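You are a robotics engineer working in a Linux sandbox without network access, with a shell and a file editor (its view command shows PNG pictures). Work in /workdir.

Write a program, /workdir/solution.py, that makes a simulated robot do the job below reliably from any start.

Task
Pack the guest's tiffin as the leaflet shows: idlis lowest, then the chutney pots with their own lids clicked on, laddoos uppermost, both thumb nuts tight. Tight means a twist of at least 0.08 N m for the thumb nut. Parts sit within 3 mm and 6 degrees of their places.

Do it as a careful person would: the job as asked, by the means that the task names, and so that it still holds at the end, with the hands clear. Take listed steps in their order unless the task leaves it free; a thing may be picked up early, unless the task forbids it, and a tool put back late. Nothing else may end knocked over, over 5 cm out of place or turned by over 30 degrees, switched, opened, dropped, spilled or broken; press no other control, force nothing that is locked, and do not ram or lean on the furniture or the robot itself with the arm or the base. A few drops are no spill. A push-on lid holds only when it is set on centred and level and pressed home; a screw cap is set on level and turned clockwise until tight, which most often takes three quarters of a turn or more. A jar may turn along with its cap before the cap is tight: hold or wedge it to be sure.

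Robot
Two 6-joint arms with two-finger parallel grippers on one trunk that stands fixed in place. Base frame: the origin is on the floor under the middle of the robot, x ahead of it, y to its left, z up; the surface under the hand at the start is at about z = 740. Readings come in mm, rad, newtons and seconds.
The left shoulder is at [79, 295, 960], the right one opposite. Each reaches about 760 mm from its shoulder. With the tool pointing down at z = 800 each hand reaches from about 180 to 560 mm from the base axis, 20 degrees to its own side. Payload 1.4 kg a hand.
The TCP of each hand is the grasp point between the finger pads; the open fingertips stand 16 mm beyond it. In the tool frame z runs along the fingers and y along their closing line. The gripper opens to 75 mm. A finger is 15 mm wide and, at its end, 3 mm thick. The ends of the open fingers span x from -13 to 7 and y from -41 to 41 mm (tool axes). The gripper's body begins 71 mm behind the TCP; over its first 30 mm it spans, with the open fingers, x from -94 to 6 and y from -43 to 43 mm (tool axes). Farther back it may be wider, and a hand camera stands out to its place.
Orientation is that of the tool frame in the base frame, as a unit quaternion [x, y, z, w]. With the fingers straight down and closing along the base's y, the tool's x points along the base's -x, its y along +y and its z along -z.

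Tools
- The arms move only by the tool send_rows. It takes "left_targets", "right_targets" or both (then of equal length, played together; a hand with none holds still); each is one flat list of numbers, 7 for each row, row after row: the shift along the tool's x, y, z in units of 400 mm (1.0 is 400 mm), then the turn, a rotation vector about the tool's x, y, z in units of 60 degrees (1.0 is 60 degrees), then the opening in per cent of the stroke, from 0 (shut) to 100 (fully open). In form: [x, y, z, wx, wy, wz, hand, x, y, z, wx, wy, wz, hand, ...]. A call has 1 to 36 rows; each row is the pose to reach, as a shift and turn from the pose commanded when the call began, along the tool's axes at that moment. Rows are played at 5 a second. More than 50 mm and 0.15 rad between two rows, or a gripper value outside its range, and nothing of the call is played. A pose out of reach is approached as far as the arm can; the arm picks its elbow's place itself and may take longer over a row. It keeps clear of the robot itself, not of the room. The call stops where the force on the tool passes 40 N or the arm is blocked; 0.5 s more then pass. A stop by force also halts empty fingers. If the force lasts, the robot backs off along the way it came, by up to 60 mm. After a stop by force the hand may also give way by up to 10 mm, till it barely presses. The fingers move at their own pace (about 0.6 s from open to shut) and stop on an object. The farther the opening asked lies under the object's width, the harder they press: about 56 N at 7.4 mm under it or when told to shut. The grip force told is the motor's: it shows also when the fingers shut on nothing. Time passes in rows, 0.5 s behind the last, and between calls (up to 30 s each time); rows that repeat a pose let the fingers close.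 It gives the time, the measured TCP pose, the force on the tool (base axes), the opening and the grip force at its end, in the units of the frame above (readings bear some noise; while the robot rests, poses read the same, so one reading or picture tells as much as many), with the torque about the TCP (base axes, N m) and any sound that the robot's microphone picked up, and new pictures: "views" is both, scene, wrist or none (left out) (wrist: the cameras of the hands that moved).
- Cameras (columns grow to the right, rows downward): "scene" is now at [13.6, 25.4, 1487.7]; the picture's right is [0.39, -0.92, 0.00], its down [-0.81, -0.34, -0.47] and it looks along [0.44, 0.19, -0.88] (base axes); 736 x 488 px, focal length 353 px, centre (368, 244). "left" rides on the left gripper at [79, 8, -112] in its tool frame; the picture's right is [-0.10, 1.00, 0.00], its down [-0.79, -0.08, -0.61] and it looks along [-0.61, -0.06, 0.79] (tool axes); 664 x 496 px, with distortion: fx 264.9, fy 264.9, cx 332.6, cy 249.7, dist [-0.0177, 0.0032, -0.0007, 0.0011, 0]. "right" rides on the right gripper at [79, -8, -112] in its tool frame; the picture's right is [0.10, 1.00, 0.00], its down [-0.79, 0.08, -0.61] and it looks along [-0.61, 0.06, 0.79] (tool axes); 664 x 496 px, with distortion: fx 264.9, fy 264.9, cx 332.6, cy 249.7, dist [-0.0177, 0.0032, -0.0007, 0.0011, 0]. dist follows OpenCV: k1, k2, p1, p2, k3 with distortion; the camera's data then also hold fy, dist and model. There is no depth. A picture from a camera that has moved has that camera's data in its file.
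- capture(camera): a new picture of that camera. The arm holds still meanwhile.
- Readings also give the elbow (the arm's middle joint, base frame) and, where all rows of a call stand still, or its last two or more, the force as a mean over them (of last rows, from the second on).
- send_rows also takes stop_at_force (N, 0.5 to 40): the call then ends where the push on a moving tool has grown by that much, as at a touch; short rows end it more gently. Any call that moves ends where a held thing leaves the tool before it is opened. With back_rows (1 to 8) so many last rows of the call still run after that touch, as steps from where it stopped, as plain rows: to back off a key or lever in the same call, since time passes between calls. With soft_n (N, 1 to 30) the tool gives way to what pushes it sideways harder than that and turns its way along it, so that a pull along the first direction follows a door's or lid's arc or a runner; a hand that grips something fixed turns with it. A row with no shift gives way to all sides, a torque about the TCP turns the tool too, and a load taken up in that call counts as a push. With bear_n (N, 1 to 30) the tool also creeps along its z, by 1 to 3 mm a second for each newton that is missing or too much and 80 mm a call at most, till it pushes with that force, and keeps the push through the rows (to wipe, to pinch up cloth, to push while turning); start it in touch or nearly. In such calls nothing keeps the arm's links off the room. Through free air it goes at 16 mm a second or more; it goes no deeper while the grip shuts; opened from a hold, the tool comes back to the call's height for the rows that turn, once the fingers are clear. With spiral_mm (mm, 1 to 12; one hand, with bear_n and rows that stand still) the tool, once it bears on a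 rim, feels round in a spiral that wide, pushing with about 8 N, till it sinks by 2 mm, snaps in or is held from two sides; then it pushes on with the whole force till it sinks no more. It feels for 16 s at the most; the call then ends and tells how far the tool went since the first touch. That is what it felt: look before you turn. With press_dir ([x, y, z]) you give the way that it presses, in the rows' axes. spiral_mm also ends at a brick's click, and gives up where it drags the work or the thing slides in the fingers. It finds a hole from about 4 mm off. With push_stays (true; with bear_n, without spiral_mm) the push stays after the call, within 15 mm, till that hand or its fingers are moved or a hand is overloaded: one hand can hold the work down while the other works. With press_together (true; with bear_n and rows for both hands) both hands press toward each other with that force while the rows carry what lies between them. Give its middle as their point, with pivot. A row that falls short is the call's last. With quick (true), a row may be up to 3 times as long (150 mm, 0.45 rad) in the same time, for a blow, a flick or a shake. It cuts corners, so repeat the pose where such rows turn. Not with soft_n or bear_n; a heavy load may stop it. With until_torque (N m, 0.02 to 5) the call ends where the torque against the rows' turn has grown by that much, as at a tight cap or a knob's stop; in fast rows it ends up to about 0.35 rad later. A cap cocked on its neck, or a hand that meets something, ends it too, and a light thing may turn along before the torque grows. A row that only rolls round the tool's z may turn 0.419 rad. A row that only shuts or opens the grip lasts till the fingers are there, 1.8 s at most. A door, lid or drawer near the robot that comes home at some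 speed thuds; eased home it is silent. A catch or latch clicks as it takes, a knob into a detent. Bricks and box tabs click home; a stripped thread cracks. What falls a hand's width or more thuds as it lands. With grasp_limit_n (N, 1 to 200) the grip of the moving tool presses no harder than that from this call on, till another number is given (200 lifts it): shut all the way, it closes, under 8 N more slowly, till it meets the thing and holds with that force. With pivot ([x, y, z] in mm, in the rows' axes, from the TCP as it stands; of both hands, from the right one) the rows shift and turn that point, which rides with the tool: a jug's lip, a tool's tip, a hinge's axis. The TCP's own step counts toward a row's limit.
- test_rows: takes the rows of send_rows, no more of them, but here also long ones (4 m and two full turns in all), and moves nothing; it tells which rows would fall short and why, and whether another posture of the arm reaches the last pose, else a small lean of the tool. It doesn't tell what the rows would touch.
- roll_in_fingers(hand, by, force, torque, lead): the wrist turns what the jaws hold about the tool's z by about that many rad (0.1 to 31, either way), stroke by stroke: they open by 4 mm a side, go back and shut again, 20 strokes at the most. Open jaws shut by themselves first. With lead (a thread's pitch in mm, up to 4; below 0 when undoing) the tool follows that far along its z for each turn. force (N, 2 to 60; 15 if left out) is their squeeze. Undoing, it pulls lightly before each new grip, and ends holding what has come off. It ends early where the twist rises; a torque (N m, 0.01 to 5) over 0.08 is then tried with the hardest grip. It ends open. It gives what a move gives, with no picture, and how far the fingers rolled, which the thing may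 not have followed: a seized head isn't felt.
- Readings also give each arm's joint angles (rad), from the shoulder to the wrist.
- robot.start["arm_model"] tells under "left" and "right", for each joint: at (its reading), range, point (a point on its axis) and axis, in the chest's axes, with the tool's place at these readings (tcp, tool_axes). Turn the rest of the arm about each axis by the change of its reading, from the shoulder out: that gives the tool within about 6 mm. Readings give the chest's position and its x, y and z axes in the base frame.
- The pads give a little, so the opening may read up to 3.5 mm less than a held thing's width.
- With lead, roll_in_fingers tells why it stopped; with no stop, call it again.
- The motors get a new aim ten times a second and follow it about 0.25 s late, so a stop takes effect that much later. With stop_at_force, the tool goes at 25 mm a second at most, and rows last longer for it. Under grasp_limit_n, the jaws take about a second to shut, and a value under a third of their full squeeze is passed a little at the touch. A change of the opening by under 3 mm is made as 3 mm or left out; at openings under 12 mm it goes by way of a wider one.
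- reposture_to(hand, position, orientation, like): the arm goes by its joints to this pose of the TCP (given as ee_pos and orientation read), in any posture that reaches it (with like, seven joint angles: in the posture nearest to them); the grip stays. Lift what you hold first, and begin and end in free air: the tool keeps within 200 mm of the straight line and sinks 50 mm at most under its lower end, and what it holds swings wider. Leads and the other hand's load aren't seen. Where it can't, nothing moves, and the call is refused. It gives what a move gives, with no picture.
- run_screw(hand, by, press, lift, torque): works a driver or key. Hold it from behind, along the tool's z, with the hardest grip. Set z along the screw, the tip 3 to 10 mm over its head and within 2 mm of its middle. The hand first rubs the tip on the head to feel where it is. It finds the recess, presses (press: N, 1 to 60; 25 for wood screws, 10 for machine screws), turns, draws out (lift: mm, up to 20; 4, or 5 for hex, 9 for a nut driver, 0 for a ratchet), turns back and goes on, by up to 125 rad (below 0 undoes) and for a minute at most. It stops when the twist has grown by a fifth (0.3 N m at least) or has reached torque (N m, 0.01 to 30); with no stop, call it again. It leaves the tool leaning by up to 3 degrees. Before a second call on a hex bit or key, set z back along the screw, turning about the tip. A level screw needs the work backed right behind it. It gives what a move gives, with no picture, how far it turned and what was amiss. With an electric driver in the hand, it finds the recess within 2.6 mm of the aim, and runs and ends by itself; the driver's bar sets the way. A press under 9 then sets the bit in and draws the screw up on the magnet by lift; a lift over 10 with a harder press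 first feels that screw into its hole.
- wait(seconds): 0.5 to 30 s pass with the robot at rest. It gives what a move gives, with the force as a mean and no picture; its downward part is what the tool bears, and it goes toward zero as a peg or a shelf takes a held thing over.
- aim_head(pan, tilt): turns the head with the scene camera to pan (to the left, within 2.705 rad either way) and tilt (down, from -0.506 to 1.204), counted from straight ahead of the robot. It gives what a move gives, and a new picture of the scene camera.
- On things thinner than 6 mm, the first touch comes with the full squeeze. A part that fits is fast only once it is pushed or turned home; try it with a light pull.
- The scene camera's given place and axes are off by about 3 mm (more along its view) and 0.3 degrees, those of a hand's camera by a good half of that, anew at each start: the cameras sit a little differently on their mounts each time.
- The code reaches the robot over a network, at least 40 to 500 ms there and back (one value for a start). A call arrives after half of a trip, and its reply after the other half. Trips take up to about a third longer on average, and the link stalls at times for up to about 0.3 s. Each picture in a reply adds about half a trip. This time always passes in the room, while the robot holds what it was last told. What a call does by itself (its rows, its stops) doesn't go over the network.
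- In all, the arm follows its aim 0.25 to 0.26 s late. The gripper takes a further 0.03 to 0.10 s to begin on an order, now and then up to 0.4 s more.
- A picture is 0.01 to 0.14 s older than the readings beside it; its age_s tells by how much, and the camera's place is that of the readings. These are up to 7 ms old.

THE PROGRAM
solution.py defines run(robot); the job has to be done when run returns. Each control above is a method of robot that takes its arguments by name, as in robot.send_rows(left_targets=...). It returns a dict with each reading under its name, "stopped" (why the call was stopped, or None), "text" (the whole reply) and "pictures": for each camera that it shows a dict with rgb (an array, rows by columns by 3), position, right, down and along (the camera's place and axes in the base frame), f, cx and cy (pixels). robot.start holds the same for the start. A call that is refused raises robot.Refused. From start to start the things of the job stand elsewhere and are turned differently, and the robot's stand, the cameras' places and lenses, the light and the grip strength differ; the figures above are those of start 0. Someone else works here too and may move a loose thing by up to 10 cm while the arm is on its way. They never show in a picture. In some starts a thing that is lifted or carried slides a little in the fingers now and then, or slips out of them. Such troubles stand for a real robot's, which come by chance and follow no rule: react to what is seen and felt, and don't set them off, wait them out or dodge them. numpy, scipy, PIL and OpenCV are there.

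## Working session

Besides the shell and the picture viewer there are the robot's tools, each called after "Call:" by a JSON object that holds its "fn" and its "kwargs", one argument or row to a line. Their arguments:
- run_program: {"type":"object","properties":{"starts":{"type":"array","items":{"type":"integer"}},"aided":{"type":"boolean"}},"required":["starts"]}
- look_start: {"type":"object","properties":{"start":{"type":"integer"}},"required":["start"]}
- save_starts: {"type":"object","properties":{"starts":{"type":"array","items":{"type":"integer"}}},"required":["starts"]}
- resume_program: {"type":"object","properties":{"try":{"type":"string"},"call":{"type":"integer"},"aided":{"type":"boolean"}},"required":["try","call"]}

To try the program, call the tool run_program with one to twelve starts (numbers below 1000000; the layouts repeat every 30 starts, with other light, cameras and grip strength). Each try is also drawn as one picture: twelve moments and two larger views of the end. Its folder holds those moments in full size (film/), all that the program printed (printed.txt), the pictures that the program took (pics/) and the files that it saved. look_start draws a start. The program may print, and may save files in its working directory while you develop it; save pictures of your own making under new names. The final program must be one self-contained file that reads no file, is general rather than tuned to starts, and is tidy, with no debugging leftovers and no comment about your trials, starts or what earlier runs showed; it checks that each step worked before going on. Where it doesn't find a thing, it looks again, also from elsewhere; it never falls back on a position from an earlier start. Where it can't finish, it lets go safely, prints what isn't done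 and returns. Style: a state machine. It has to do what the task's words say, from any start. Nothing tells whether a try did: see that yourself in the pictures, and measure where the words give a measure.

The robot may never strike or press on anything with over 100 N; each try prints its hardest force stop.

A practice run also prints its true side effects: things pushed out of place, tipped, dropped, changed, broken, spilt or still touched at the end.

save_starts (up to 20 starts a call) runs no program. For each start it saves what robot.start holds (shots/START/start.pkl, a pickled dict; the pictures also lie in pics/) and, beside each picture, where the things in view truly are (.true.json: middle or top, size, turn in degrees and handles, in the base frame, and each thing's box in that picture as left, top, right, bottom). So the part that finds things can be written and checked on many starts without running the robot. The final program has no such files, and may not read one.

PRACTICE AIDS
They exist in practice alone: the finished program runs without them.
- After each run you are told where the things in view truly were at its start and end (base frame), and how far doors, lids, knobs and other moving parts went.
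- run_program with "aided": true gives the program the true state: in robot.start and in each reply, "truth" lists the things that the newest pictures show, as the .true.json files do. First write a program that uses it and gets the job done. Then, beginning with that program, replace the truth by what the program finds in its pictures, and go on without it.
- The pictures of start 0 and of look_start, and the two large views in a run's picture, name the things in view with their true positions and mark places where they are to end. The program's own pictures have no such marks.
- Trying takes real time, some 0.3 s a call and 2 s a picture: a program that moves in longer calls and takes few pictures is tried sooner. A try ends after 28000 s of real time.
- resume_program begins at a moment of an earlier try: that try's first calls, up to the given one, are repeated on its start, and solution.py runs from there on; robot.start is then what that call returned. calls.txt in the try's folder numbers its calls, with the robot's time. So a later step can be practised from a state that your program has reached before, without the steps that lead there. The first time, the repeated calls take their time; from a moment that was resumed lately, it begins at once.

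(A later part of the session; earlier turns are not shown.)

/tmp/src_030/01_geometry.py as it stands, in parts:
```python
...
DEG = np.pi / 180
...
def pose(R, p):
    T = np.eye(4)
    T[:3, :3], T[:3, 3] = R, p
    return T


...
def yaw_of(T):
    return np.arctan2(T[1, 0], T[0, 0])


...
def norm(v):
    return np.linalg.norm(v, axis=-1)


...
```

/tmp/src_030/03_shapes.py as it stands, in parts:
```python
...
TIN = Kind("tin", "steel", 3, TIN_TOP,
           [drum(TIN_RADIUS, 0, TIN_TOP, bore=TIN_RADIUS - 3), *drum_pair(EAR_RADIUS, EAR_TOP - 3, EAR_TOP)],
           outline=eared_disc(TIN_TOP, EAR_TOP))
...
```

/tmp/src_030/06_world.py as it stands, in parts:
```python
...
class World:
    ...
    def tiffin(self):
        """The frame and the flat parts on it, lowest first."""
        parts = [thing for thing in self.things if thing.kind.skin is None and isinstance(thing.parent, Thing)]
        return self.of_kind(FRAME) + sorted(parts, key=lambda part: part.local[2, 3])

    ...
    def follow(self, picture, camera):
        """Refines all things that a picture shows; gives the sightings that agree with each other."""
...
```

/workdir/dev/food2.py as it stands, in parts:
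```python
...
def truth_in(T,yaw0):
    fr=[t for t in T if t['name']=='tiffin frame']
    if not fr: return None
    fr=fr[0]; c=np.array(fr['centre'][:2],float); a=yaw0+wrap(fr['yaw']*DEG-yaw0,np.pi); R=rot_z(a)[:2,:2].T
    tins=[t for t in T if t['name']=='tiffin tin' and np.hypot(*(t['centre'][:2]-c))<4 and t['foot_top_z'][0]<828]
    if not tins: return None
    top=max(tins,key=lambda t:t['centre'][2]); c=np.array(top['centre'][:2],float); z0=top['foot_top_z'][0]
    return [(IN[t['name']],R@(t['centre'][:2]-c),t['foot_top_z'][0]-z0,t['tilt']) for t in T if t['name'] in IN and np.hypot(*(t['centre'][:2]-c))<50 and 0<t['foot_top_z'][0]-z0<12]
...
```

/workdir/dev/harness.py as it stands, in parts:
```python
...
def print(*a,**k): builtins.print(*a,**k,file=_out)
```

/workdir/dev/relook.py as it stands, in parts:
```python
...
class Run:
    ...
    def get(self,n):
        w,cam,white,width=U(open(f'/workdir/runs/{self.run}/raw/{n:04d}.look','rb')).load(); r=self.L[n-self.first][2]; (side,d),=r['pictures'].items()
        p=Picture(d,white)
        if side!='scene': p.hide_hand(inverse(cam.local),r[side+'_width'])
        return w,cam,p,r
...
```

```bash
cd /workdir/dev; cat zoom.py food2.py relook.py st.py; cat /tmp/t9.py; cat idl.py
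```

```text
# zoom.py RUN:n ... : crops around the top tin with estimate overlays after follow
from st import *
def crop(run,n,size=330,about=None,raw=False):
    w,cam,p,r=Run(run).get(n); f=w.follow(p,cam)
    tin=about(w) if about else [t for t in w.tiffin() if t.kind is TIN][-1]
    c=carry(inverse(cam.pose()),carry(tin.pose(),[0,0,15.])); uv=p.project(c); R=p.focal[0]*72/c[2]; k=size/(2*R)
    M=np.array([[k,0,size/2-k*uv[0]],[0,k,size/2-k*uv[1]]])
    im=cv2.warpAffine(p.rgb,M,(size,size),flags=cv2.INTER_CUBIC); im=np.clip(255*(np.clip(im,0,255)/np.percentile(im,97))**0.8,0,255).astype(np.uint8)
    for t in w.things:
        if raw or t.seen_from(cam)[0][2,3]<40 or norm(t.pose()[:2,3]-tin.pose()[:2,3])>70 or t.kind.skin is None: continue
        P,q,_=contour(p,t.kind,t.seen_from(cam)[0])
        for a in q[::2]: cv2.circle(im,tuple((16*(M@[*a,1])).astype(int)),12,(255,255,0) if t in f else (255,0,0),-1,cv2.LINE_AA,4)
    cv2.putText(im,'%s:%d'%(run[-2:],n),(2,12),0,0.45,(0,255,255)); return im
if __name__=='__main__':
    ims=[crop('029_start'+a.split(':')[0] if '_' not in a else a.split(':')[0],int(a.split(':')[1])) for a in sys.argv[1:]]
    while len(ims)%4: ims.append(ims[0]*0)
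    cv2.imwrite('/tmp/m.png',np.vstack([np.hstack(ims[i:i+4]) for i in range(0,len(ims),4)])[:,:,::-1])
# estimate against truth (frame axes) for things in tins, at each check
from st import *
import re
IN={'small idli':'i','laddoo':'d','green chutney pot':'g','red chutney pot':'r'}
def truth_in(T,yaw0):
    fr=[t for t in T if t['name']=='tiffin frame']
    if not fr: return None
    fr=fr[0]; c=np.array(fr['centre'][:2],float); a=yaw0+wrap(fr['yaw']*DEG-yaw0,np.pi); R=rot_z(a)[:2,:2].T
    tins=[t for t in T if t['name']=='tiffin tin' and np.hypot(*(t['centre'][:2]-c))<4 and t['foot_top_z'][0]<828]
    if not tins: return None
    top=max(tins,key=lambda t:t['centre'][2]); c=np.array(top['centre'][:2],float); z0=top['foot_top_z'][0]
    return [(IN[t['name']],R@(t['centre'][:2]-c),t['foot_top_z'][0]-z0,t['tilt']) for t in T if t['name'] in IN and np.hypot(*(t['centre'][:2]-c))<50 and 0<t['foot_top_z'][0]-z0<12]
if __name__=='__main__':
  kinds=sys.argv[1]
  for run in sys.argv[2:]:
    L=log(run); print('---',run); last=None
    for f in sorted(glob.glob(f'/workdir/runs/{run}/state_*')):
        n=int(os.path.basename(f).split('_')[1]) if (os:=__import__('os')) else 0
        job=U(open(f,'rb')).load(); fr=job.steps[0].thing
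        if fr is None: continue
        k=max(i for i in range(n+1) if L[i][2].get('pictures'))
        S=truth_in(L[k][2].get('truth',[]),yaw_of(fr.pose()))
        if not S: continue
        o=[]
        for name,d,z,tilt in S:
            if name not in kinds: continue
            steps=[s for s in job.steps if s.inside and s.kind in ({'i':[IDLI],'d':[LADDOO]}.get(name,POTS))]
            s=min(steps,key=lambda s:norm(s.place[:2,3]-d)); p=s.place[:2,3]; u=p/norm(p); v=np.array([-u[1],u[0]])
            est=s.thing.local[:2,3] if s.thing is not None and not s.thing.loose else None
            o.append((job.steps.index(s),'%d: T(%+.1f %+.1f z%d t%d)'%(job.steps.index(s),(d-p)@u,(d-p)@v,z,tilt)+('' if est is None else ' E(%+.1f %+.1f)'%((est-p)@u,(est-p)@v))))
        line=' | '.join(t for _,t in sorted(o))
        if line and line!=last: print(n,line)
        last=line
import sys,time,io,pickle; sys.path.insert(0,'/workdir/dev')
from load import *; import load as LD; sol=LD.load(); from sol import *
NAMES={'tiffin frame':FRAME,'tiffin tin':TIN,'tiffin lid':LID,'tiffin handle':HANDLE,'small idli':IDLI,'laddoo':LADDOO,'thumb nut':NUT,'green chutney pot':POTS[0],'red chutney pot':POTS[1]}
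class U(pickle.Unpickler):
    def persistent_load(self,k): return None if k[0]=='robot' else getattr(sol,k[1]) if k[0]=='class' else {q.name:q for q in [*KINDS,*CLOSED.values()]}[k[1]]
class Run:
    def __init__(self,run):
        self.run=run; self.L=log(run); self.first=0
        try: self.first=int(open(f'/workdir/runs/{run}/first.txt').read())
        except OSError: pass
    def get(self,n):
        w,cam,white,width=U(open(f'/workdir/runs/{self.run}/raw/{n:04d}.look','rb')).load(); r=self.L[n-self.first][2]; (side,d),=r['pictures'].items()
        p=Picture(d,white)
        if side!='scene': p.hide_hand(inverse(cam.local),r[side+'_width'])
        return w,cam,p,r
def overlay(p,cam,things,found={},scale=2):
    im=cv2.resize(np.clip(p.rgb*130/np.percentile(p.rgb,70),0,255).astype(np.uint8),None,fx=scale,fy=scale,interpolation=cv2.INTER_CUBIC)
    for t in things:
        Z=t.seen_from(cam)[0]
        if Z[2,3]<40: continue
        P,uv,n=contour(p,t.kind,Z); uv=uv[p.shows(uv)]
        for a in uv: cv2.circle(im,tuple(((a+.5)*scale*16).astype(int)-8),10,(255,255,0) if t in found else (255,0,0),-1,cv2.LINE_AA,4)
    return im
import sys,time,io,pickle,glob; sys.path.insert(0,'/workdir/dev')
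from relook import *
def state(run,call): return U(open(glob.glob(f'/workdir/runs/{run}/state_{call:04d}*')[0],'rb')).load()
def show(T): return '%s yaw %.0f tilt %.0f'%(np.round(T[:3,3],1),yaw_of(T)/DEG,tilt_of(T)/DEG)
import sys; sys.path.insert(0,'/workdir/dev')
from idl import *
_c=sol.contrast
def contrast(colour,inside,outside):
    if not colour.startswith('iv'): return _c(colour,inside,outside)
    a,b=inside.mean(-1)+3,outside.mean(-1)+3
    d=(outside[...,2]-outside[...,0])/b-(inside[...,2]-inside[...,0])/a
    return d*(40+(a+b)/2)+float(colour[2:])*norm(inside-outside)
sol.contrast=contrast
report('old',[trial(c,IDLI,o) for c,o in zip(C,OFF)])
for k in ('iv0.05','iv0.1'):
    sol.HUES[k]=HUES['white']; L=replace(IDLI,colour=k); report(k,[trial(c,L,o) for c,o in zip(C,OFF)])
from st import *
import copy
C=[c for f in 'ab' for c in pickle.load(open(f'/tmp/i{f}.pkl','rb'))]
KN={k.name:k for k in KINDS}
class O:
    hides=Thing.hides
    def __init__(s,k,T): s.kind,s.T=KN[k],T
    def pose(s): return s.T
def visible(c):
    os=[O(*o) for o in c['others']]
    return lambda P: ~np.any([np.zeros(len(P),bool)]+[o.hides(c['lens'][:3,3],carry(c['lens'],P)) for o in os],axis=0)
def trial(c,looks,off,p=None,fitter=None,sigma=2.0):
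    true=c['Z']; Rc=c['lens'][:3,:3].T; A=in_axes(inverse(c['lens']))
    root=A*spread(0.3,0.5,sigma,0.5); slack=root@root.T; r2=A*spread(0.3,0.5,1,1)
    guess=shifted(true,Rc@off); s=(fitter or fit)(p or c['p'],looks,guess,2*slack+r2@r2.T,visible(c))
    if not s: return [np.nan]*2+[0,0]
    H=s.root; mis=s.pull-H@twist_between(s.placed,guess); t=slack@H.T@np.linalg.solve(H@slack@H.T+np.eye(len(H)),mis)
    e=Rc.T@(nudged(guess,t)[:3,3]-true[:3,3]); u=unit((carry(c['lens'],true[:3,3])-c['lens'][:3,3])*[1,1,0])
    return [e@u,e@np.cross(UP,u),s.support,s.seen]
OFF=np.c_[np.random.default_rng(0).normal(0,1.5,(len(C),2)),np.zeros(len(C))]
def report(name,A,least=TRUSTED):
    A=np.array(A,float); seen=np.array([c['seen'] for c in C]); sl=np.array([c['slant'] for c in C]); o=[]
    for tag,m in (('<15',(seen>.75)&(sl<15)),('<28',(seen>.75)&(sl>=15)&(sl<28)),('>28',(seen>.75)&(sl>=28)),('part',seen<=.75)):
        B=A[m]; ok=B[:,2]>least; e=norm(B[ok,:2]); o.append('%s n%d ok%.2f b%+.1f rms%.2f >2:%d >3:%d'%(tag,len(B),ok.mean(),np.median(B[ok,0]),np.sqrt((e**2).mean()),(e>2).sum(),(e>3).sum()))
    print('%-8s'%name,' | '.join(o),flush=True)
```

```bash
cd /workdir/dev; cat hooks.py harness.py x6.py x4.py mk.sh
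```

```text
# ---- dev hooks: overlays on each look, truth comparisons, saved states
DEV=dict(robot=None,job=None,tag=''); T0=time.time()
LAYOUTS={0: [457, 213], 1: [508, 150], 2: [467, 232], 3: [435, 156], 4: [458, 129], 5: [468, 86], 6: [480, 104], 7: [468, 173], 8: [478, 124], 9: [564, 114], 10: [527, 169], 11: [475, 99], 12: [475, 140], 13: [398, 170], 14: [460, 140], 15: [444, 85], 16: [415, 172], 17: [524, 80], 18: [377, 207], 19: [460, 124], 20: [474, 154], 21: [491, 67], 22: [487, 2], 23: [552, 132], 24: [375, 240], 25: [425, 240], 26: [503, 164], 27: [505, 156], 28: [534, -5], 29: [488, 124]}
def layout(robot):
    f=[t for t in robot.start.get('truth',[]) if t['name']=='tiffin frame']
    return min(LAYOUTS,key=lambda s:norm(np.array(LAYOUTS[s])-f[0]['centre'][:2])) if f else None
def skip(job,*kinds):
    job.steps[:]=[s for s in job.steps if s.kind not in kinds]
_follow=World.follow
LOOKS={}
def follow(self,picture,camera,*a,**k):
    import io
    room,self.room=self.room,None; b=io.BytesIO(); _P(b).dump((self,camera,picture.white,DEV.get('width'))); self.room=room; open('raw/%04d.look'%DEV['robot'].n,'wb').write(b.getvalue())
    f=_follow(self,picture,camera,*a,**k); DEV['last']=(picture,camera,f); return f
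World.follow=follow
def cmp(th):
    c=carry(th.pose(),[0,0,th.kind.height/2]); T=[t for t in DEV['robot'].truth if th.kind in (NAMES.get(t['name']),CLOSED.get(NAMES.get(t['name'])))]
    if not T: return ''
    t=min(T,key=lambda t:norm(c-t['centre']))
    return '' if norm(c-t['centre'])>30 else ' | truth %s yaw %d tilt %d z %s'%(np.array(t['centre']),t['yaw'],t['tilt'],t['foot_top_z'])
_look=Arm.look
def look(self,*a,**k):
    before=self.load.local if self.load else None; DEV['width']=self.width
    f=_look(self,*a,**k); p,cam,_=DEV['last']; n=self.robot.n
    overlay(p,cam,self.world.things,'o_%04d_%s.jpg'%(n,DEV['tag']),f)
    job=DEV['job']; th=self.load or (job.move.thing if job.move else None); o=''
    if th:
        o=' %s %s %s'%(th.kind.name,'%.2f/%.2f'%(f[th].support,f[th].seen) if th in f else 'UNSEEN',show(th.pose()))+cmp(th)
        if self.load: t=twist_between(before,th.local); o+=' inhand '+str(np.r_[t[:3]/DEG,t[3:]].round(1))
    d=[t.kind.name for t in self.world.things if t.doubted and t.loose]
    print('  #%d look %d%s'%(n,len(f),o),*(['doubted',d] if d else []))
    return f
Arm.look=look
_settle=Arm.settle
def settle(self,goal,marks,*a,**k):
    m=self.miss(goal,marks); n=self.robot.n; r=_settle(self,goal,marks,*a,**k); print('    settle %.1f -> %.1f (%d)'%(m,r,self.robot.n-n)); return r
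Arm.settle=settle
_sf=Arm.set_fingers
def set_fingers(self,opening,*a,**k):
    r=_sf(self,opening,*a,**k); print('    #%d fingers %.1f -> %.1f  F %.1f'%(self.robot.n,opening,self.width,r[self.side+'_grip_force'])); return r
Arm.set_fingers=set_fingers
_astray=Step.astray
def astray(self):
    print('   RESULT' if self is DEV.get('step') else '   mate',self.kind.name,show(self.thing.local),'off',twist_between(self.place,self.thing.local)[3:].round(1)); return _astray(self)
Step.astray=astray
_twist=Worker.twist
def twist(self,nut,poses):
    t,s=_twist(self,nut,poses); print('    stroke %.0f %s turns %.2f z %.1f'%(t/DEG,s,nut.turns,nut.local[2,3]-NUT_SEAT)); return t,s
Worker.twist=twist
_probing=Worker.probing
def probing(self,goal,*p):
    if any(p): print('    probe',p)
    return _probing(self,goal,*p)
Worker.probing=probing
_attempt=Job.attempt
def attempt(self,state):
    def traced():
        try: return state()
        except Setback: raise
        except Exception: print('Error',traceback.format_exc()); raise
    DEV['step']=self.step.base if self.step and self.step.kind in CAPS else self.step
    return _attempt(self,traced)
Job.attempt=attempt
def dev_run(robot,job,state,stop=lambda job,name:False):
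    DEV.update(robot=robot,job=job)
    try:
        while state is not None:
            name=state.__name__; st=job.step; k=job.steps.index(st) if st else 99; DEV['tag']='%d%s'%(k,name); t0=time.process_time()
            if name in ('choose',): save_state(robot,job,DEV['tag'])
            if stop(job,name): break
            print('#%d == %s step %d %s'%(robot.n,name,k,st and st.kind.name))
            state=job.attempt(state)
            if name=='choose' and job.move and state in (job.fetch,job.drag): m=job.move; print('   plan',m.arm.side,m.thing.kind.name,show(m.thing.pose()),'pitch %.0f'%(pitch_of(m.grasp)/DEG),'to',show(m.spot if m.spot is not None else job.step.target()),'%.1fs'%(time.process_time()-t0))
    except Exception:
        print(traceback.format_exc())
    finally:
        robot.save(); print('END clock',robot.log[-1][2].get('clock'),'cpu %.0f'%time.process_time(),'real %.0f'%(time.time()-T0))
def resume(robot,path):
    robot=Logged(robot); job=load_state(robot,path)
    return robot,job
def run(robot):
    robot=Logged(robot); job=Job(robot); dev_run(robot,job,job.survey)
# ---- dev harness: logging, overlays, saved states
import pickle, copyreg, glob, os, time, traceback
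np.set_printoptions(precision=2, suppress=True, linewidth=170)
NAMES={'tiffin frame':FRAME,'tiffin tin':TIN,'tiffin lid':LID,'tiffin handle':HANDLE,'small idli':IDLI,'laddoo':LADDOO,'thumb nut':NUT,'green chutney pot':POTS[0],'red chutney pot':POTS[1],'green pot lid':CAPS[0],'red pot lid':CAPS[1]}
os.makedirs('raw',exist_ok=True)
def keep(rgb,name): cv2.imwrite(name,np.asarray(rgb)); return name
class Logged:
    def __init__(self, robot):
        self._r=robot; self.start=robot.start; self.Refused=robot.Refused; self.log=[('start',{},robot.start)]; self.n=0; self.truth=robot.start.get('truth',[])
    def __getattr__(self, name):
        f=getattr(self._r,name)
        def call(**kw):
            self.n+=1
            r=f(**kw); self.log.append((name,kw,dict(r,pictures={k:dict(p,rgb=keep(p['rgb'],'raw/%04d_%s.png'%(self.n,k))) for k,p in r.get('pictures',{}).items()})))
            if r.get('pictures') and 'truth' in r: self.truth=r['truth']
            if r.get('stopped'): print('   #%d STOP'%self.n,r['stopped'])
            for line in r['text'].split('\n'):
                if 'sound' in line or 'heard' in line or 'out of reach' in line: print('   #%d'%self.n,line)
            return r
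        return call
    def save(self):
        for n,k,r in self.log:
            for p in r.get('pictures',{}).values():
                if isinstance(p['rgb'],np.ndarray): p['rgb']=cv2.imencode('.png',p['rgb'])[1].tobytes()
        pickle.dump(self.log,open('log.pkl','wb'))
def overlay(p,cam,things,name,found={},scale=2):
    im=cv2.resize(np.clip(p.rgb*130/np.percentile(p.rgb,70),0,255).astype(np.uint8),None,fx=scale,fy=scale,interpolation=cv2.INTER_CUBIC)
    for t in things:
        Z=t.seen_from(cam)[0]
        if Z[2,3]<40: continue
        P,uv,n=contour(p,t.kind,Z); uv=uv[p.shows(uv)]
        if t.kind is FRAME: uv=np.vstack([uv,p.project(carry(Z,both_ends(arc(ROD_X,ROD_TOP,2.2,spacing=1.5))[:,:3]))])
        for a in uv: cv2.circle(im,tuple(((a+.5)*scale*16).astype(int)-8),10,(255,255,0) if t in found else (255,0,0),-1,cv2.LINE_AA,4)
    cv2.imwrite(name,im[:,:,::-1],[cv2.IMWRITE_JPEG_QUALITY,90])
def show(T):
    return '%s yaw %.1f tilt %.1f'%(np.round(T[:3,3],1),yaw_of(T)/DEG,tilt_of(T)/DEG)
class _P(pickle.Pickler):
    def persistent_id(self,o):
        if isinstance(o,Kind): return ('kind',o.name)
        if isinstance(o,Logged): return ('robot',)
        if isinstance(o,type) and globals().get(o.__name__) is o and o.__module__==World.__module__: return ('class',o.__name__)
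def save_state(robot,state,tag):
    with open('state_%04d_%s.pkl'%(robot.n,tag),'wb') as f: _P(f).dump(state)
def load_state(robot,path):
    class U(pickle.Unpickler):
        def persistent_load(self,k):
            return robot if k[0]=='robot' else globals()[k[1]] if k[0]=='class' else {q.name:q for q in [*KINDS,*CLOSED.values()]}[k[1]]
    robot.n=int(os.path.basename(path).split('_')[1])
    return U(open(path,'rb')).load()

import builtins
_out=open('out.txt','w',buffering=1)
def print(*a,**k): builtins.print(*a,**k,file=_out)
def run(robot):
    robot=Logged(robot); job=Job(robot); count=[0]
    def stop(job,name):
        count[0]+=name=='recover'
        return count[0]>9 or robot.log[-1][2].get('clock',0)>3400
    dev_run(robot,job,job.survey,stop)
def find_state(robot):
    clock=robot.start['clock']; tcp=np.array(robot.start['left_ee_pos']); best=[]
    for run,call in RESUME:
        r=pickle.load(open(f'/workdir/runs/{run}/log.pkl','rb'))
        try: first=int(open(f'/workdir/runs/{run}/first.txt').read())
        except OSError: first=0
        r=r[call-first][2]; best.append((abs(r['clock']-clock)/3+norm(tcp-r['left_ee_pos'])+norm(np.array(robot.start['right_ee_pos'])-r['right_ee_pos']),run,call))
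    _,run,call=min(best); open('first.txt','w').write(str(call))
    return resume(robot,glob.glob(f'/workdir/runs/{run}/state_{call:04d}*')[0])
RESUME=[('021_start7',25),('021_start0',25)]
def run(robot):
    robot,job=find_state(robot); DEV.update(robot=robot,job=job)
    try:
        for arm in job.arms:
            job.use(arm); sw=(-25 if arm.side=='left' else 25)*DEG
            def at(r): return pose(tool_axes(sw,10*DEG),arm.chain.base*[1,1,0]+r*heading(sw)+1000*UP)
            rs=np.arange(300,600,0.5); b=arm.chain.solve(np.array([at(r) for r in rs]))[:,2]-0.24
            def P(bend): return at(rs[np.nanargmin(abs(b-bend))])
            arm.go(P(1.3)); arm.look()
            def visit(bend,rows,pics):
                s=arm.command; arm.play([blend(s,P(bend),(k+1)/rows) for k in range(rows)],views='wrist')
                for k in range(pics): arm.play([arm.command],views='wrist')
                print(robot.n,arm.side,bend)
            visit(1.3,2,1)
            for bend in (1.1,0.9,0.75,0.6,0.5,0.4,0.3,0.2): visit(bend,3,2)
            visit(0.9,3,4); visit(0.3,3,4); visit(0.9,20,2); visit(0.3,20,2); visit(0.6,3,3); visit(1.3,3,3)
    except Exception: print(traceback.format_exc())
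    robot.save()
#!/bin/bash
# mk.sh extra...: solution.py = src modules + harness + hooks + extra
cd /workdir; cat src/*.py dev/harness.py dev/hooks.py "$@" > solution.py; python3 -m py_compile solution.py
```

```bash
cd /workdir/dev; export OMP_NUM_THREADS=1; python3 food2.py i 030_start90 030_start96 030_start97 030_start102 030_start105 030_start91 030_start104; grep -n "check" -A8 ../runs/030_start90/out.txt | grep -E "look|RESULT|mate|Setback" | head -60
```

```text
--- 030_start90
151 2: T(-2.4 +2.6 z4 t0) E(-1.8 +0.9)
209 2: T(+1.2 +2.3 z4 t0) E(-1.8 +0.9) | 3: T(+2.3 -0.6 z4 t0) E(+4.1 -0.6)
225 2: T(+1.2 +2.3 z4 t0) E(+3.2 +4.5) | 3: T(+2.4 +0.8 z4 t0) E(+4.6 -1.3)
269 2: T(-1.3 -1.7 z4 t0) E(-1.0 -0.5) | 3: T(+1.7 +0.7 z4 t0) E(+4.9 -1.6)
286 2: T(-1.3 -1.7 z4 t0) E(-3.5 -2.9) | 3: T(+1.7 +0.7 z4 t0) E(+4.5 -1.5)
329 2: T(-0.7 +0.2 z4 t0) E(-2.4 -1.2) | 3: T(+3.1 +0.6 z4 t1) E(+4.8 -1.6)
346 2: T(-0.7 +0.2 z4 t0) E(-2.2 -1.3) | 3: T(+1.1 +2.8 z4 t0) E(+4.4 +1.1)
--- 030_start96
140 2: T(+0.4 -0.2 z4 t0) E(-0.4 -0.3)
194 2: T(-0.4 +0.3 z4 t0) E(-0.2 -0.7) | 3: T(-0.1 +1.1 z4 t0) E(-0.3 +1.5)
236 2: T(-0.4 +0.3 z4 t0) E(+0.4 -0.6) | 3: T(-0.1 +1.1 z4 t0) E(-0.1 +1.1) | 4: T(+1.0 +1.0 z4 t0) E(+2.6 +2.0)
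273 2: T(-0.4 +0.3 z4 t0) E(+0.4 -0.4) | 3: T(-0.1 +1.1 z4 t0) E(-0.0 +0.8) | 4: T(-0.0 +0.0 z4 t0) E(+1.5 +1.4)
--- 030_start97
197 2: T(-0.3 -0.2 z4 t0) E(+0.3 -0.2)
253 2: T(-0.3 -0.2 z4 t0) E(+0.4 -0.1) | 3: T(+0.2 -0.3 z4 t0) E(-0.5 -0.4)
312 2: T(-0.3 -0.2 z4 t0) E(+0.7 -0.8) | 3: T(+0.2 -0.3 z4 t0) E(-0.3 -1.2) | 4: T(+1.6 +1.7 z4 t0) E(+3.4 +3.1)
355 2: T(-0.3 -0.2 z4 t0) E(+0.5 -1.1) | 3: T(+0.9 -0.9 z4 t0) E(-0.2 -1.6) | 4: T(-1.0 -0.1 z4 t0) E(-1.7 +0.1)
--- 030_start102
154 2: T(+1.2 +1.0 z4 t0) E(+1.1 +1.3)
206 2: T(+1.2 +1.0 z4 t0) E(+1.0 +0.5) | 3: T(+0.9 +0.0 z4 t0) E(-0.4 +0.9)
244 2: T(+1.2 +1.0 z4 t0) E(+1.1 -0.1) | 3: T(+0.9 +0.0 z4 t0) E(-0.0 +0.8) | 4: T(+0.7 +0.9 z4 t0) E(+2.9 +1.1)
281 2: T(+1.2 +1.0 z4 t0) E(+1.0 +0.1) | 3: T(+0.9 +0.0 z4 t0) E(+0.1 +0.9) | 4: T(-1.3 +0.4 z4 t0) E(+0.7 +0.9)
--- 030_start105
164 2: T(-0.8 +1.6 z4 t0) E(-1.2 +1.4)
218 2: T(+3.7 +1.4 z4 t1) E(+2.9 +1.8) | 3: T(+0.6 -2.0 z4 t0) E(+0.5 +0.2)
257 2: T(-0.4 +0.3 z4 t0) E(-1.2 +0.7) | 3: T(+0.6 -2.0 z4 t0) E(-0.1 -0.5)
302 2: T(-0.4 +0.3 z4 t0) E(-1.0 -0.3) | 3: T(+0.6 -2.0 z4 t0) E(+0.3 -1.1) | 4: T(+1.0 -0.0 z4 t0) E(+3.5 +0.5)
340 2: T(-0.9 -0.6 z4 t0) E(-1.0 -0.2) | 3: T(+0.1 -1.1 z4 t0) E(+0.6 -1.2) | 4: T(-1.0 +1.0 z4 t0) E(+0.4 +0.6)
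--- 030_start91
189 2: T(-0.4 +2.0 z4 t0) E(-0.4 +1.2)
248 2: T(+2.4 +1.2 z4 t1) E(+2.7 +0.7) | 3: T(+1.6 -1.2 z4 t0) E(+1.1 -0.7)
268 2: T(+3.1 -0.0 z4 t0) E(+4.0 +1.1) | 3: T(+0.8 -1.9 z4 t0) E(+0.6 -0.6)
283 2: T(+2.2 +0.2 z4 t0) E(+2.8 -0.6) | 3: T(+0.8 -1.9 z4 t0) E(+0.8 -1.1)
317 2: T(-0.3 -1.1 z4 t0) E(+0.2 -1.0) | 3: T(+1.6 -1.2 z4 t0) E(+1.3 -0.6)
384 2: T(-0.3 -1.1 z4 t0) E(+0.5 -1.0) | 3: T(+1.6 -1.2 z4 t0) E(+1.0 -1.2) | 4: T(+1.2 -1.5 z4 t0) E(+2.5 +0.2)
423 2: T(-0.3 -1.1 z4 t0) E(+0.5 -0.9) | 3: T(+1.6 -1.2 z4 t0) E(+1.1 -1.1) | 4: T(+0.9 -0.5 z4 t0) E(+2.8 +0.3)
460 2: T(-0.3 -1.1 z4 t0) E(+0.7 -1.3) | 3: T(+1.6 -1.2 z4 t0) E(+1.2 -1.2) | 4: T(-0.0 -0.7 z4 t0) E(+2.7 +0.6)
--- 030_start104
145 2: T(+0.9 +0.0 z4 t0) E(-0.1 +0.7)
166 2: T(+0.9 +0.0 z4 t0) E(-0.1 +0.8)
203 2: T(+3.1 +0.5 z4 t0) E(+2.9 +0.4) | 3: T(-1.3 +0.7 z4 t0) E(-2.0 +1.3)
239 2: T(-0.7 +1.5 z4 t0) E(-0.6 +2.2) | 3: T(-0.5 +1.4 z4 t0) E(-1.6 +1.7)
253 2: T(-1.7 +1.8 z4 t0) E(-0.4 +2.4) | 3: T(-0.5 +1.4 z4 t0) E(-1.4 +1.9)
262 2: T(-1.7 +1.8 z4 t0) E(-0.5 +2.4) | 3: T(-0.5 +1.4 z4 t0) E(-1.3 +1.9)
304 2: T(-1.7 +1.8 z4 t0) E(-0.7 +1.0) | 3: T(-0.5 +1.4 z4 t0) E(-1.4 +1.9) | 4: T(+0.9 -0.0 z4 t0) E(+3.5 +0.6)
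338 2: T(-1.7 +1.8 z4 t0) E(-0.7 +2.1) | 3: T(-0.5 +1.4 z4 t0) E(-1.1 +2.1) | 4: T(-0.0 -0.3 z4 t0) E(-2.0 -0.1)
44-  #65 look 14 frame 1.00/0.94 [339.6  47.4 740. ] yaw 75.0 tilt 0.0 | truth [340.  46. 823.] yaw -105 tilt 0 z [740.0, 905.0]
45-  #68 look 12 frame 0.99/0.93 [339.7  47.5 739.9] yaw 75.0 tilt 0.0 | truth [340.  46. 823.] yaw -105 tilt 0 z [740.0, 905.0]
50-  #71 look 5 tin 0.98/0.86 [445.  367.8 740.1] yaw 90.1 tilt 0.1 | truth [445. 365. 763.] yaw -90 tilt 0 z [740.0, 786.0]
51-  #73 look 4 tin 0.87/0.77 [445.2 367.7 740.1] yaw 90.1 tilt 0.1 | truth [445. 365. 763.] yaw -90 tilt 0 z [740.0, 786.0]
67-  #100 look 10 tin 0.93/0.64 [340.2  47.7 745.5] yaw 74.9 tilt 0.3 | truth [340.  46. 768.] yaw -105 tilt 0 z [745.0, 791.0]
68-  #103 look 10 tin 0.90/0.81 [340.4  47.5 745.2] yaw 74.9 tilt 0.5 | truth [340.  46. 768.] yaw -105 tilt 0 z [745.0, 791.0]
69-   RESULT tin [0.1 0.1 5.1] yaw -0.1 tilt 0.6 off [ 0.1  0.1 -0.3]
70-   RESULT tin [0.1 0.1 5.1] yaw -0.1 tilt 0.6 off [ 0.1  0.1 -0.3]
98-  #145 look 7 idli 0.69/1.00 [338.7  72.9 748.4] yaw -103.4 tilt 0.4 | truth [335.  70. 759.] yaw 90 tilt 0 z [749.0, 769.0]
99-  #148 look 10 idli UNSEEN [338.6  72.6 748.4] yaw -103.7 tilt 0.4 | truth [335.  70. 759.] yaw 90 tilt 0 z [749.0, 769.0]
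100-  #151 look 6 idli 0.62/1.00 [336.6  72.2 748.5] yaw -103.4 tilt 0.4 | truth [335.  70. 759.] yaw 90 tilt 0 z [749.0, 769.0]
101-   RESULT idli [-20.6 -12.9   3.6] yaw 0.0 tilt 0.0 off [2.  0.1 0. ]
102-   RESULT idli [-20.6 -12.9   3.6] yaw 0.0 tilt 0.0 off [2.  0.1 0. ]
142-  #203 look 7 idli UNSEEN [326.3  31.5 748.6] yaw -102.5 tilt 0.1 | truth [325.  28. 759.] yaw -178 tilt 0 z [749.0, 769.0]
143-  #206 look 11 idli 0.65/0.96 [323.6  28.3 748.4] yaw -102.1 tilt 0.2 | truth [325.  28. 759.] yaw -178 tilt 0 z [749.0, 769.0]
144-   mate idli [-20.5 -12.9   3.6] yaw 0.0 tilt 0.0 off [2.  0.1 0. ]
145-   RESULT idli [ 25.8 -15.4   3.5] yaw -0.0 tilt 0.0 off [ 3.3 -2.4 -0.1]
146-  #209 look 6 idli 0.62/0.88 [323.5  28.4 748.3] yaw -101.8 tilt 0.2 | truth [325.  28. 759.] yaw -178 tilt 0 z [749.0, 769.0]
147-   mate idli [-20.5 -12.9   3.6] yaw 0.0 tilt 0.0 off [2.  0.1 0. ]
148-   RESULT idli [ 25.8 -15.6   3.4] yaw -0.0 tilt 0.0 off [ 3.3 -2.6 -0.2]
149-Setback: the idli does not sit right
163-  #219 look 5 idli UNSEEN [324.2  28.7 748.3] yaw -100.2 tilt 0.2 | truth [326.  28. 759.] yaw -178 tilt 0 z [749.0, 769.0]
164-  #222 look 6 idli 0.62/0.83 [323.4  28.7 748.2] yaw -100.2 tilt 0.2 | truth [326.  28. 759.] yaw -178 tilt 0 z [749.0, 769.0]
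165-   mate idli [-20.5 -12.9   3.6] yaw 0.0 tilt 0.0 off [2.  0.1 0. ]
166-   RESULT idli [ 25.9 -16.5   3.3] yaw -0.0 tilt 0.0 off [ 3.4 -3.5 -0.3]
167-  #225 look 12 idli 0.67/0.88 [323.5  28.8 748. ] yaw -100.2 tilt 0.2 | truth [326.  28. 759.] yaw -178 tilt 0 z [749.0, 769.0]
168-   mate idli [-23.1 -18.5   3.6] yaw -0.0 tilt 0.0 off [-0.6 -5.5  0. ]
169-Setback: the idli does not sit right
170-   RESULT idli [ 25.9 -16.5   3.2] yaw -0.0 tilt 0.1 off [ 3.4 -3.5 -0.4]
196-  #264 look 6 idli UNSEEN [336.1  76.9 748.6] yaw -101.0 tilt 0.4 | truth [337.  75. 759.] yaw 89 tilt 0 z [749.0, 769.0]
197-  #267 look 10 idli UNSEEN [335.9  77.  748.6] yaw -101.2 tilt 0.4 | truth [337.  75. 759.] yaw 89 tilt 0 z [749.0, 769.0]
198-  #269 look 8 idli 0.60/1.00 [336.3  77.  748.5] yaw -101.3 tilt 0.4 | truth [337.  75. 759.] yaw 89 tilt 0 z [749.0, 769.0]
199-   RESULT idli [-22.  -12.1   3.5] yaw 0.0 tilt 0.0 off [ 0.6  0.9 -0.1]
200-   RESULT idli [-22.  -12.1   3.5] yaw 0.0 tilt 0.0 off [ 0.6  0.9 -0.1]
214-  #280 look 5 idli UNSEEN [322.2  30.5 747.9] yaw -101.4 tilt 0.4 | truth [325.  30. 759.] yaw -179 tilt 0 z [749.0, 769.0]
215-  #283 look 6 idli 0.59/0.85 [322.3  30.9 747.9] yaw -101.4 tilt 0.4 | truth [325.  30. 759.] yaw -179 tilt 0 z [749.0, 769.0]
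216-   mate idli [-22.2 -12.1   3.6] yaw 0.0 tilt 0.0 off [0.3 0.9 0. ]
217-   RESULT idli [ 25.4 -16.6   3.1] yaw -0.0 tilt 0.1 off [ 2.9 -3.6 -0.5]
218-  #286 look 12 idli 0.60/0.88 [322.3  30.7 747.8] yaw -101.4 tilt 0.4 | truth [325.  30. 759.] yaw -179 tilt 0 z [749.0, 769.0]
219-   mate idli [-21.   -8.7   3.5] yaw 0.0 tilt 0.0 off [ 1.5  4.3 -0.1]
220-Setback: the idli does not sit right
221-   RESULT idli [ 25.7 -16.6   3. ] yaw -0.0 tilt 0.1 off [ 3.2 -3.6 -0.6]
245-  #321 look 7 idli UNSEEN [335.9  75.7 748.5] yaw -101.0 tilt 0.4 | truth [335.  74. 759.] yaw 93 tilt 0 z [749.0, 769.0]
246-  #324 look 9 idli UNSEEN [335.9  75.5 748.5] yaw -101.1 tilt 0.4 | truth [335.  74. 759.] yaw 93 tilt 0 z [749.0, 769.0]
247-  #326 look 6 idli UNSEEN [335.9  75.4 748.5] yaw -101.2 tilt 0.4 | truth [335.  74. 759.] yaw 93 tilt 0 z [749.0, 769.0]
248-  #329 look 14 idli 0.58/1.00 [337.1  75.1 748.5] yaw -101.2 tilt 0.4 | truth [335.  74. 759.] yaw 93 tilt 0 z [749.0, 769.0]
249-   RESULT idli [-21.  -10.8   3.6] yaw 0.0 tilt 0.0 off [ 1.5  2.2 -0. ]
250-   RESULT idli [-21.  -10.8   3.6] yaw 0.0 tilt 0.0 off [ 1.5  2.2 -0. ]
264-  #341 look 9 idli UNSEEN [320.7  29.4 747.6] yaw -101.7 tilt 0.4 | truth [325.  27. 759.] yaw -180 tilt 0 z [749.0, 769.0]
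265-  #344 look 10 idli 0.65/0.83 [322.6  27.5 747.5] yaw -101.7 tilt 0.5 | truth [325.  27. 759.] yaw -180 tilt 0 z [749.0, 769.0]
266-   mate idli [-21.2 -10.8   3.6] yaw 0.0 tilt 0.0 off [1.3 2.2 0. ]
267-   RESULT idli [ 27.2 -14.3   2.8] yaw -0.0 tilt 0.1 off [ 4.7 -1.3 -0.8]
268-  #346 look 7 idli 0.65/0.90 [322.7  27.9 747.5] yaw -101.8 tilt 0.5 | truth [325.  27. 759.] yaw -180 tilt 0 z [749.0, 769.0]
269-   mate idli [-21.2 -10.8   3.6] yaw 0.0 tilt 0.0 off [1.3 2.2 0. ]
270-   RESULT idli [ 26.9 -14.3   2.8] yaw -0.0 tilt 0.1 off [ 4.3 -1.3 -0.8]
271-Setback: the idli does not sit right
```

```bash
cd /workdir/dev; export OMP_NUM_THREADS=1; python3 zoom.py 030_start90:151 030_start90:209 030_start90:225 030_start90:286 030_start96:236 030_start97:312 030_start102:244 030_start105:302 030_start91:384 030_start91:460 030_start104:304 030_start104:338
```

```text
(no output)
```

View /tmp/m.png

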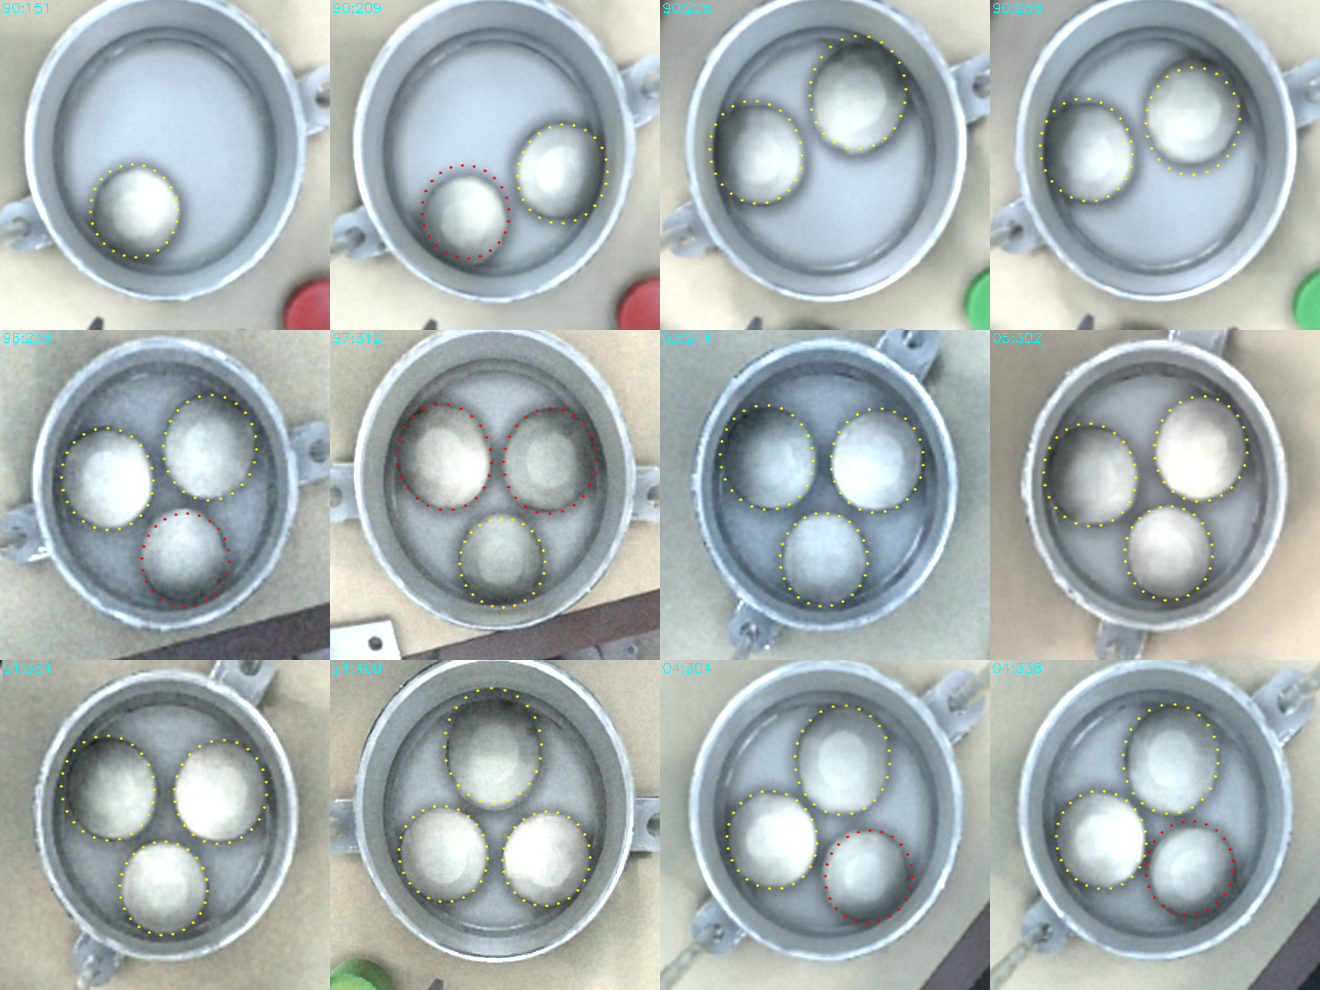

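```bash
cd /workdir/dev; cat intin.py; ls ../runs | tail -40; ls /tmp/*.pkl
```

```text
# fit variants for things resting in tins, against truth
from food2 import *
import os,re
def cases(run,letters,every=1):
    R=Run(run); ns=sorted(int(os.path.basename(f)[:4]) for f in glob.glob(f'/workdir/runs/{run}/raw/*.look'))
    for n in ns[::every]:
        r=R.L[n][2]
        if 'scene' in r['pictures']: continue
        S=truth_in(r.get('truth',[]),0.)
        if not S or not [s for s in S if s[0] in letters and s[2]<=4]: continue
        w,cam,p,r=R.get(n); tins=[t for t in w.tiffin() if t.kind is TIN]
        if not tins: continue
        tin=tins[-1]; mine=[t for t in w.things if t.parent is tin]
        if not mine or norm(cam.pose()[:3,3]-tin.pose()[:3,3])>300: continue
        S=truth_in(r['truth'],yaw_of(tin.pose())); out=[]
        for th in mine:
            C=[s for s in S if norm(s[1]-th.local[:2,3])<9 and s[2]<=4]
            if C: th.put_on(tin); th.local=pose(np.eye(3),[*C[0][1],TIN_FLOOR]); out.append(th)
        w.things,keep=[t for t in w.things if t not in out],w.things
        hold={t:t.local for t in out}; w.follow(p,cam); w.things=keep
        for th in out:
            th.local=hold[th]
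            if not w.mirrored(cam,th) and in_view(p,th.kind,th.seen_from(cam)[0],w.uncovered(cam,th))[3]>0.3: yield n,w,cam,p,th
def trial(w,cam,p,th,looks,off,sigma=2.0):
    true=th.seen_from(cam)[0]; Rc=inverse(cam.pose())[:3,:3]
    root=in_axes(inverse(cam.pose()))*spread(0.3,0.5,sigma,0.5); slack=root@root.T
    guess=shifted(true,Rc@off); s=fit(p,looks,guess,2*slack+(in_axes(inverse(cam.pose()))*spread(0.3,0.5,1,1))@(in_axes(inverse(cam.pose()))*spread(0.3,0.5,1,1)).T,w.uncovered(cam,th))
    if not s: return [np.nan]*2+[0,0]
    H=s.root; mis=s.pull-H@twist_between(s.placed,guess); t=slack@H.T@np.linalg.solve(H@slack@H.T+np.eye(len(H)),mis)
    e=Rc.T@(nudged(guess,t)[:3,3]-true[:3,3]); u=unit((th.pose()[:3,3]-cam.pose()[:3,3])*[1,1,0])
    return [e@u,e@np.cross(UP,u),s.support,s.seen]
def report(res):
    for name,A in res.items():
        A=np.array(A,float); 
        for lo,hi in ((0.25,0.7),(0.7,1.1)):
            B=A[(A[:,4]>lo)&(A[:,4]<=hi)]
            if not len(B): continue
            ok=B[:,2]>TRUSTED; e=norm(B[ok,:2])
            print('%-12s seen>%.2f n %d ok %.2f sup %.2f mean %s rms %.2f  >2: %d >3: %d'%(name,lo,len(B),ok.mean(),np.median(B[:,2]),B[ok,:2].mean(0),np.sqrt((e**2).mean()),(e>2).sum(),(e>3).sum()))
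027_start13
027_start2
027_start4
027_start5
027_start6
027_start8
027_start9
028_start15
028_start16
028_start17
028_start18
028_start21
028_start24
028_start25
028_start27
028_start28
029_start62
029_start64
029_start65
029_start69
029_start73
029_start76
029_start77
029_start78
029_start84
029_start85
029_start87
029_start88
030_start100
030_start101
030_start102
030_start104
030_start105
030_start109
030_start90
030_start91
030_start93
030_start96
030_start97
030_start98
/tmp/a.pkl
/tmp/b.pkl
/tmp/body.pkl
/tmp/e1.pkl
/tmp/e2.pkl
/tmp/gp.pkl
/tmp/held.pkl
/tmp/ia.pkl
/tmp/ib.pkl
/tmp/lagD.pkl
```

```bash
cd /workdir/dev; cat > idata.py <<'EOF'
# collects steep views of idlis in the tin with their true places
from food2 import *
import os
out=[]
for run in sys.argv[2:]:
    R=Run(run); ns=sorted(int(os.path.basename(f)[:4]) for f in glob.glob(f'/workdir/runs/{run}/raw/*.look'))
    for n in ns:
        r=R.L[n][2]
        if 'scene' in r['pictures']: continue
        S=truth_in(r.get('truth',[]),0.)
        if not S or not [s for s in S if s[0]=='i' and s[2]<=4]: continue
        w,cam,p,r=R.get(n); tins=[t for t in w.tiffin() if t.kind is TIN]
        if len(tins)!=1 or any(t.held for t in w.things): continue
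        tin=tins[-1]; way=cam.pose()[:3,3]-tin.pose()[:3,3]
        if norm(way)>400 or way[2]<np.cos(22*DEG)*norm(way): continue
        mine=[t for t in w.things if t.parent is tin]
        w.things,keep=[t for t in w.things if t not in mine],w.things
        f=w.follow(p,cam)
        if tin not in f: continue
        S=[s for s in truth_in(r['truth'],yaw_of(tin.pose())) if s[0]=='i' and s[2]<=4]
        (side,d),=r['pictures'].items()
        out.append(dict(run=run,n=n,d=dict(d,rgb=np.asarray(d['rgb'],np.uint8)),white=p.white,hidden=p.hidden,lens=cam.pose(),tin=tin.pose(),xy=[s[1] for s in S],tilt=[s[3] for s in S],others=[(t.kind.name,t.pose()) for t in w.tiffin()]))
    print(run,len(out),flush=True)
pickle.dump(out,open(sys.argv[1],'wb'))
EOF
export OMP_NUM_THREADS=1; (python3 idata.py /tmp/j30.pkl $(ls ../runs | grep ^030) > /tmp/j30.txt 2>&1 &) ; time python3 idata.py /tmp/j29.pkl $(ls ../runs | grep ^029) | tail -1; sleep 15; cat /tmp/j30.txt
```

```text
029_start88 77
030_start100 8
030_start101 13
030_start102 19
030_start104 30
030_start105 39
030_start109 49
030_start90 64
030_start91 80
030_start93 90
030_start96 98
030_start97 105
030_start98 116
real	0m52.708s
user	0m44.762s
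sys	0m2.011s
```

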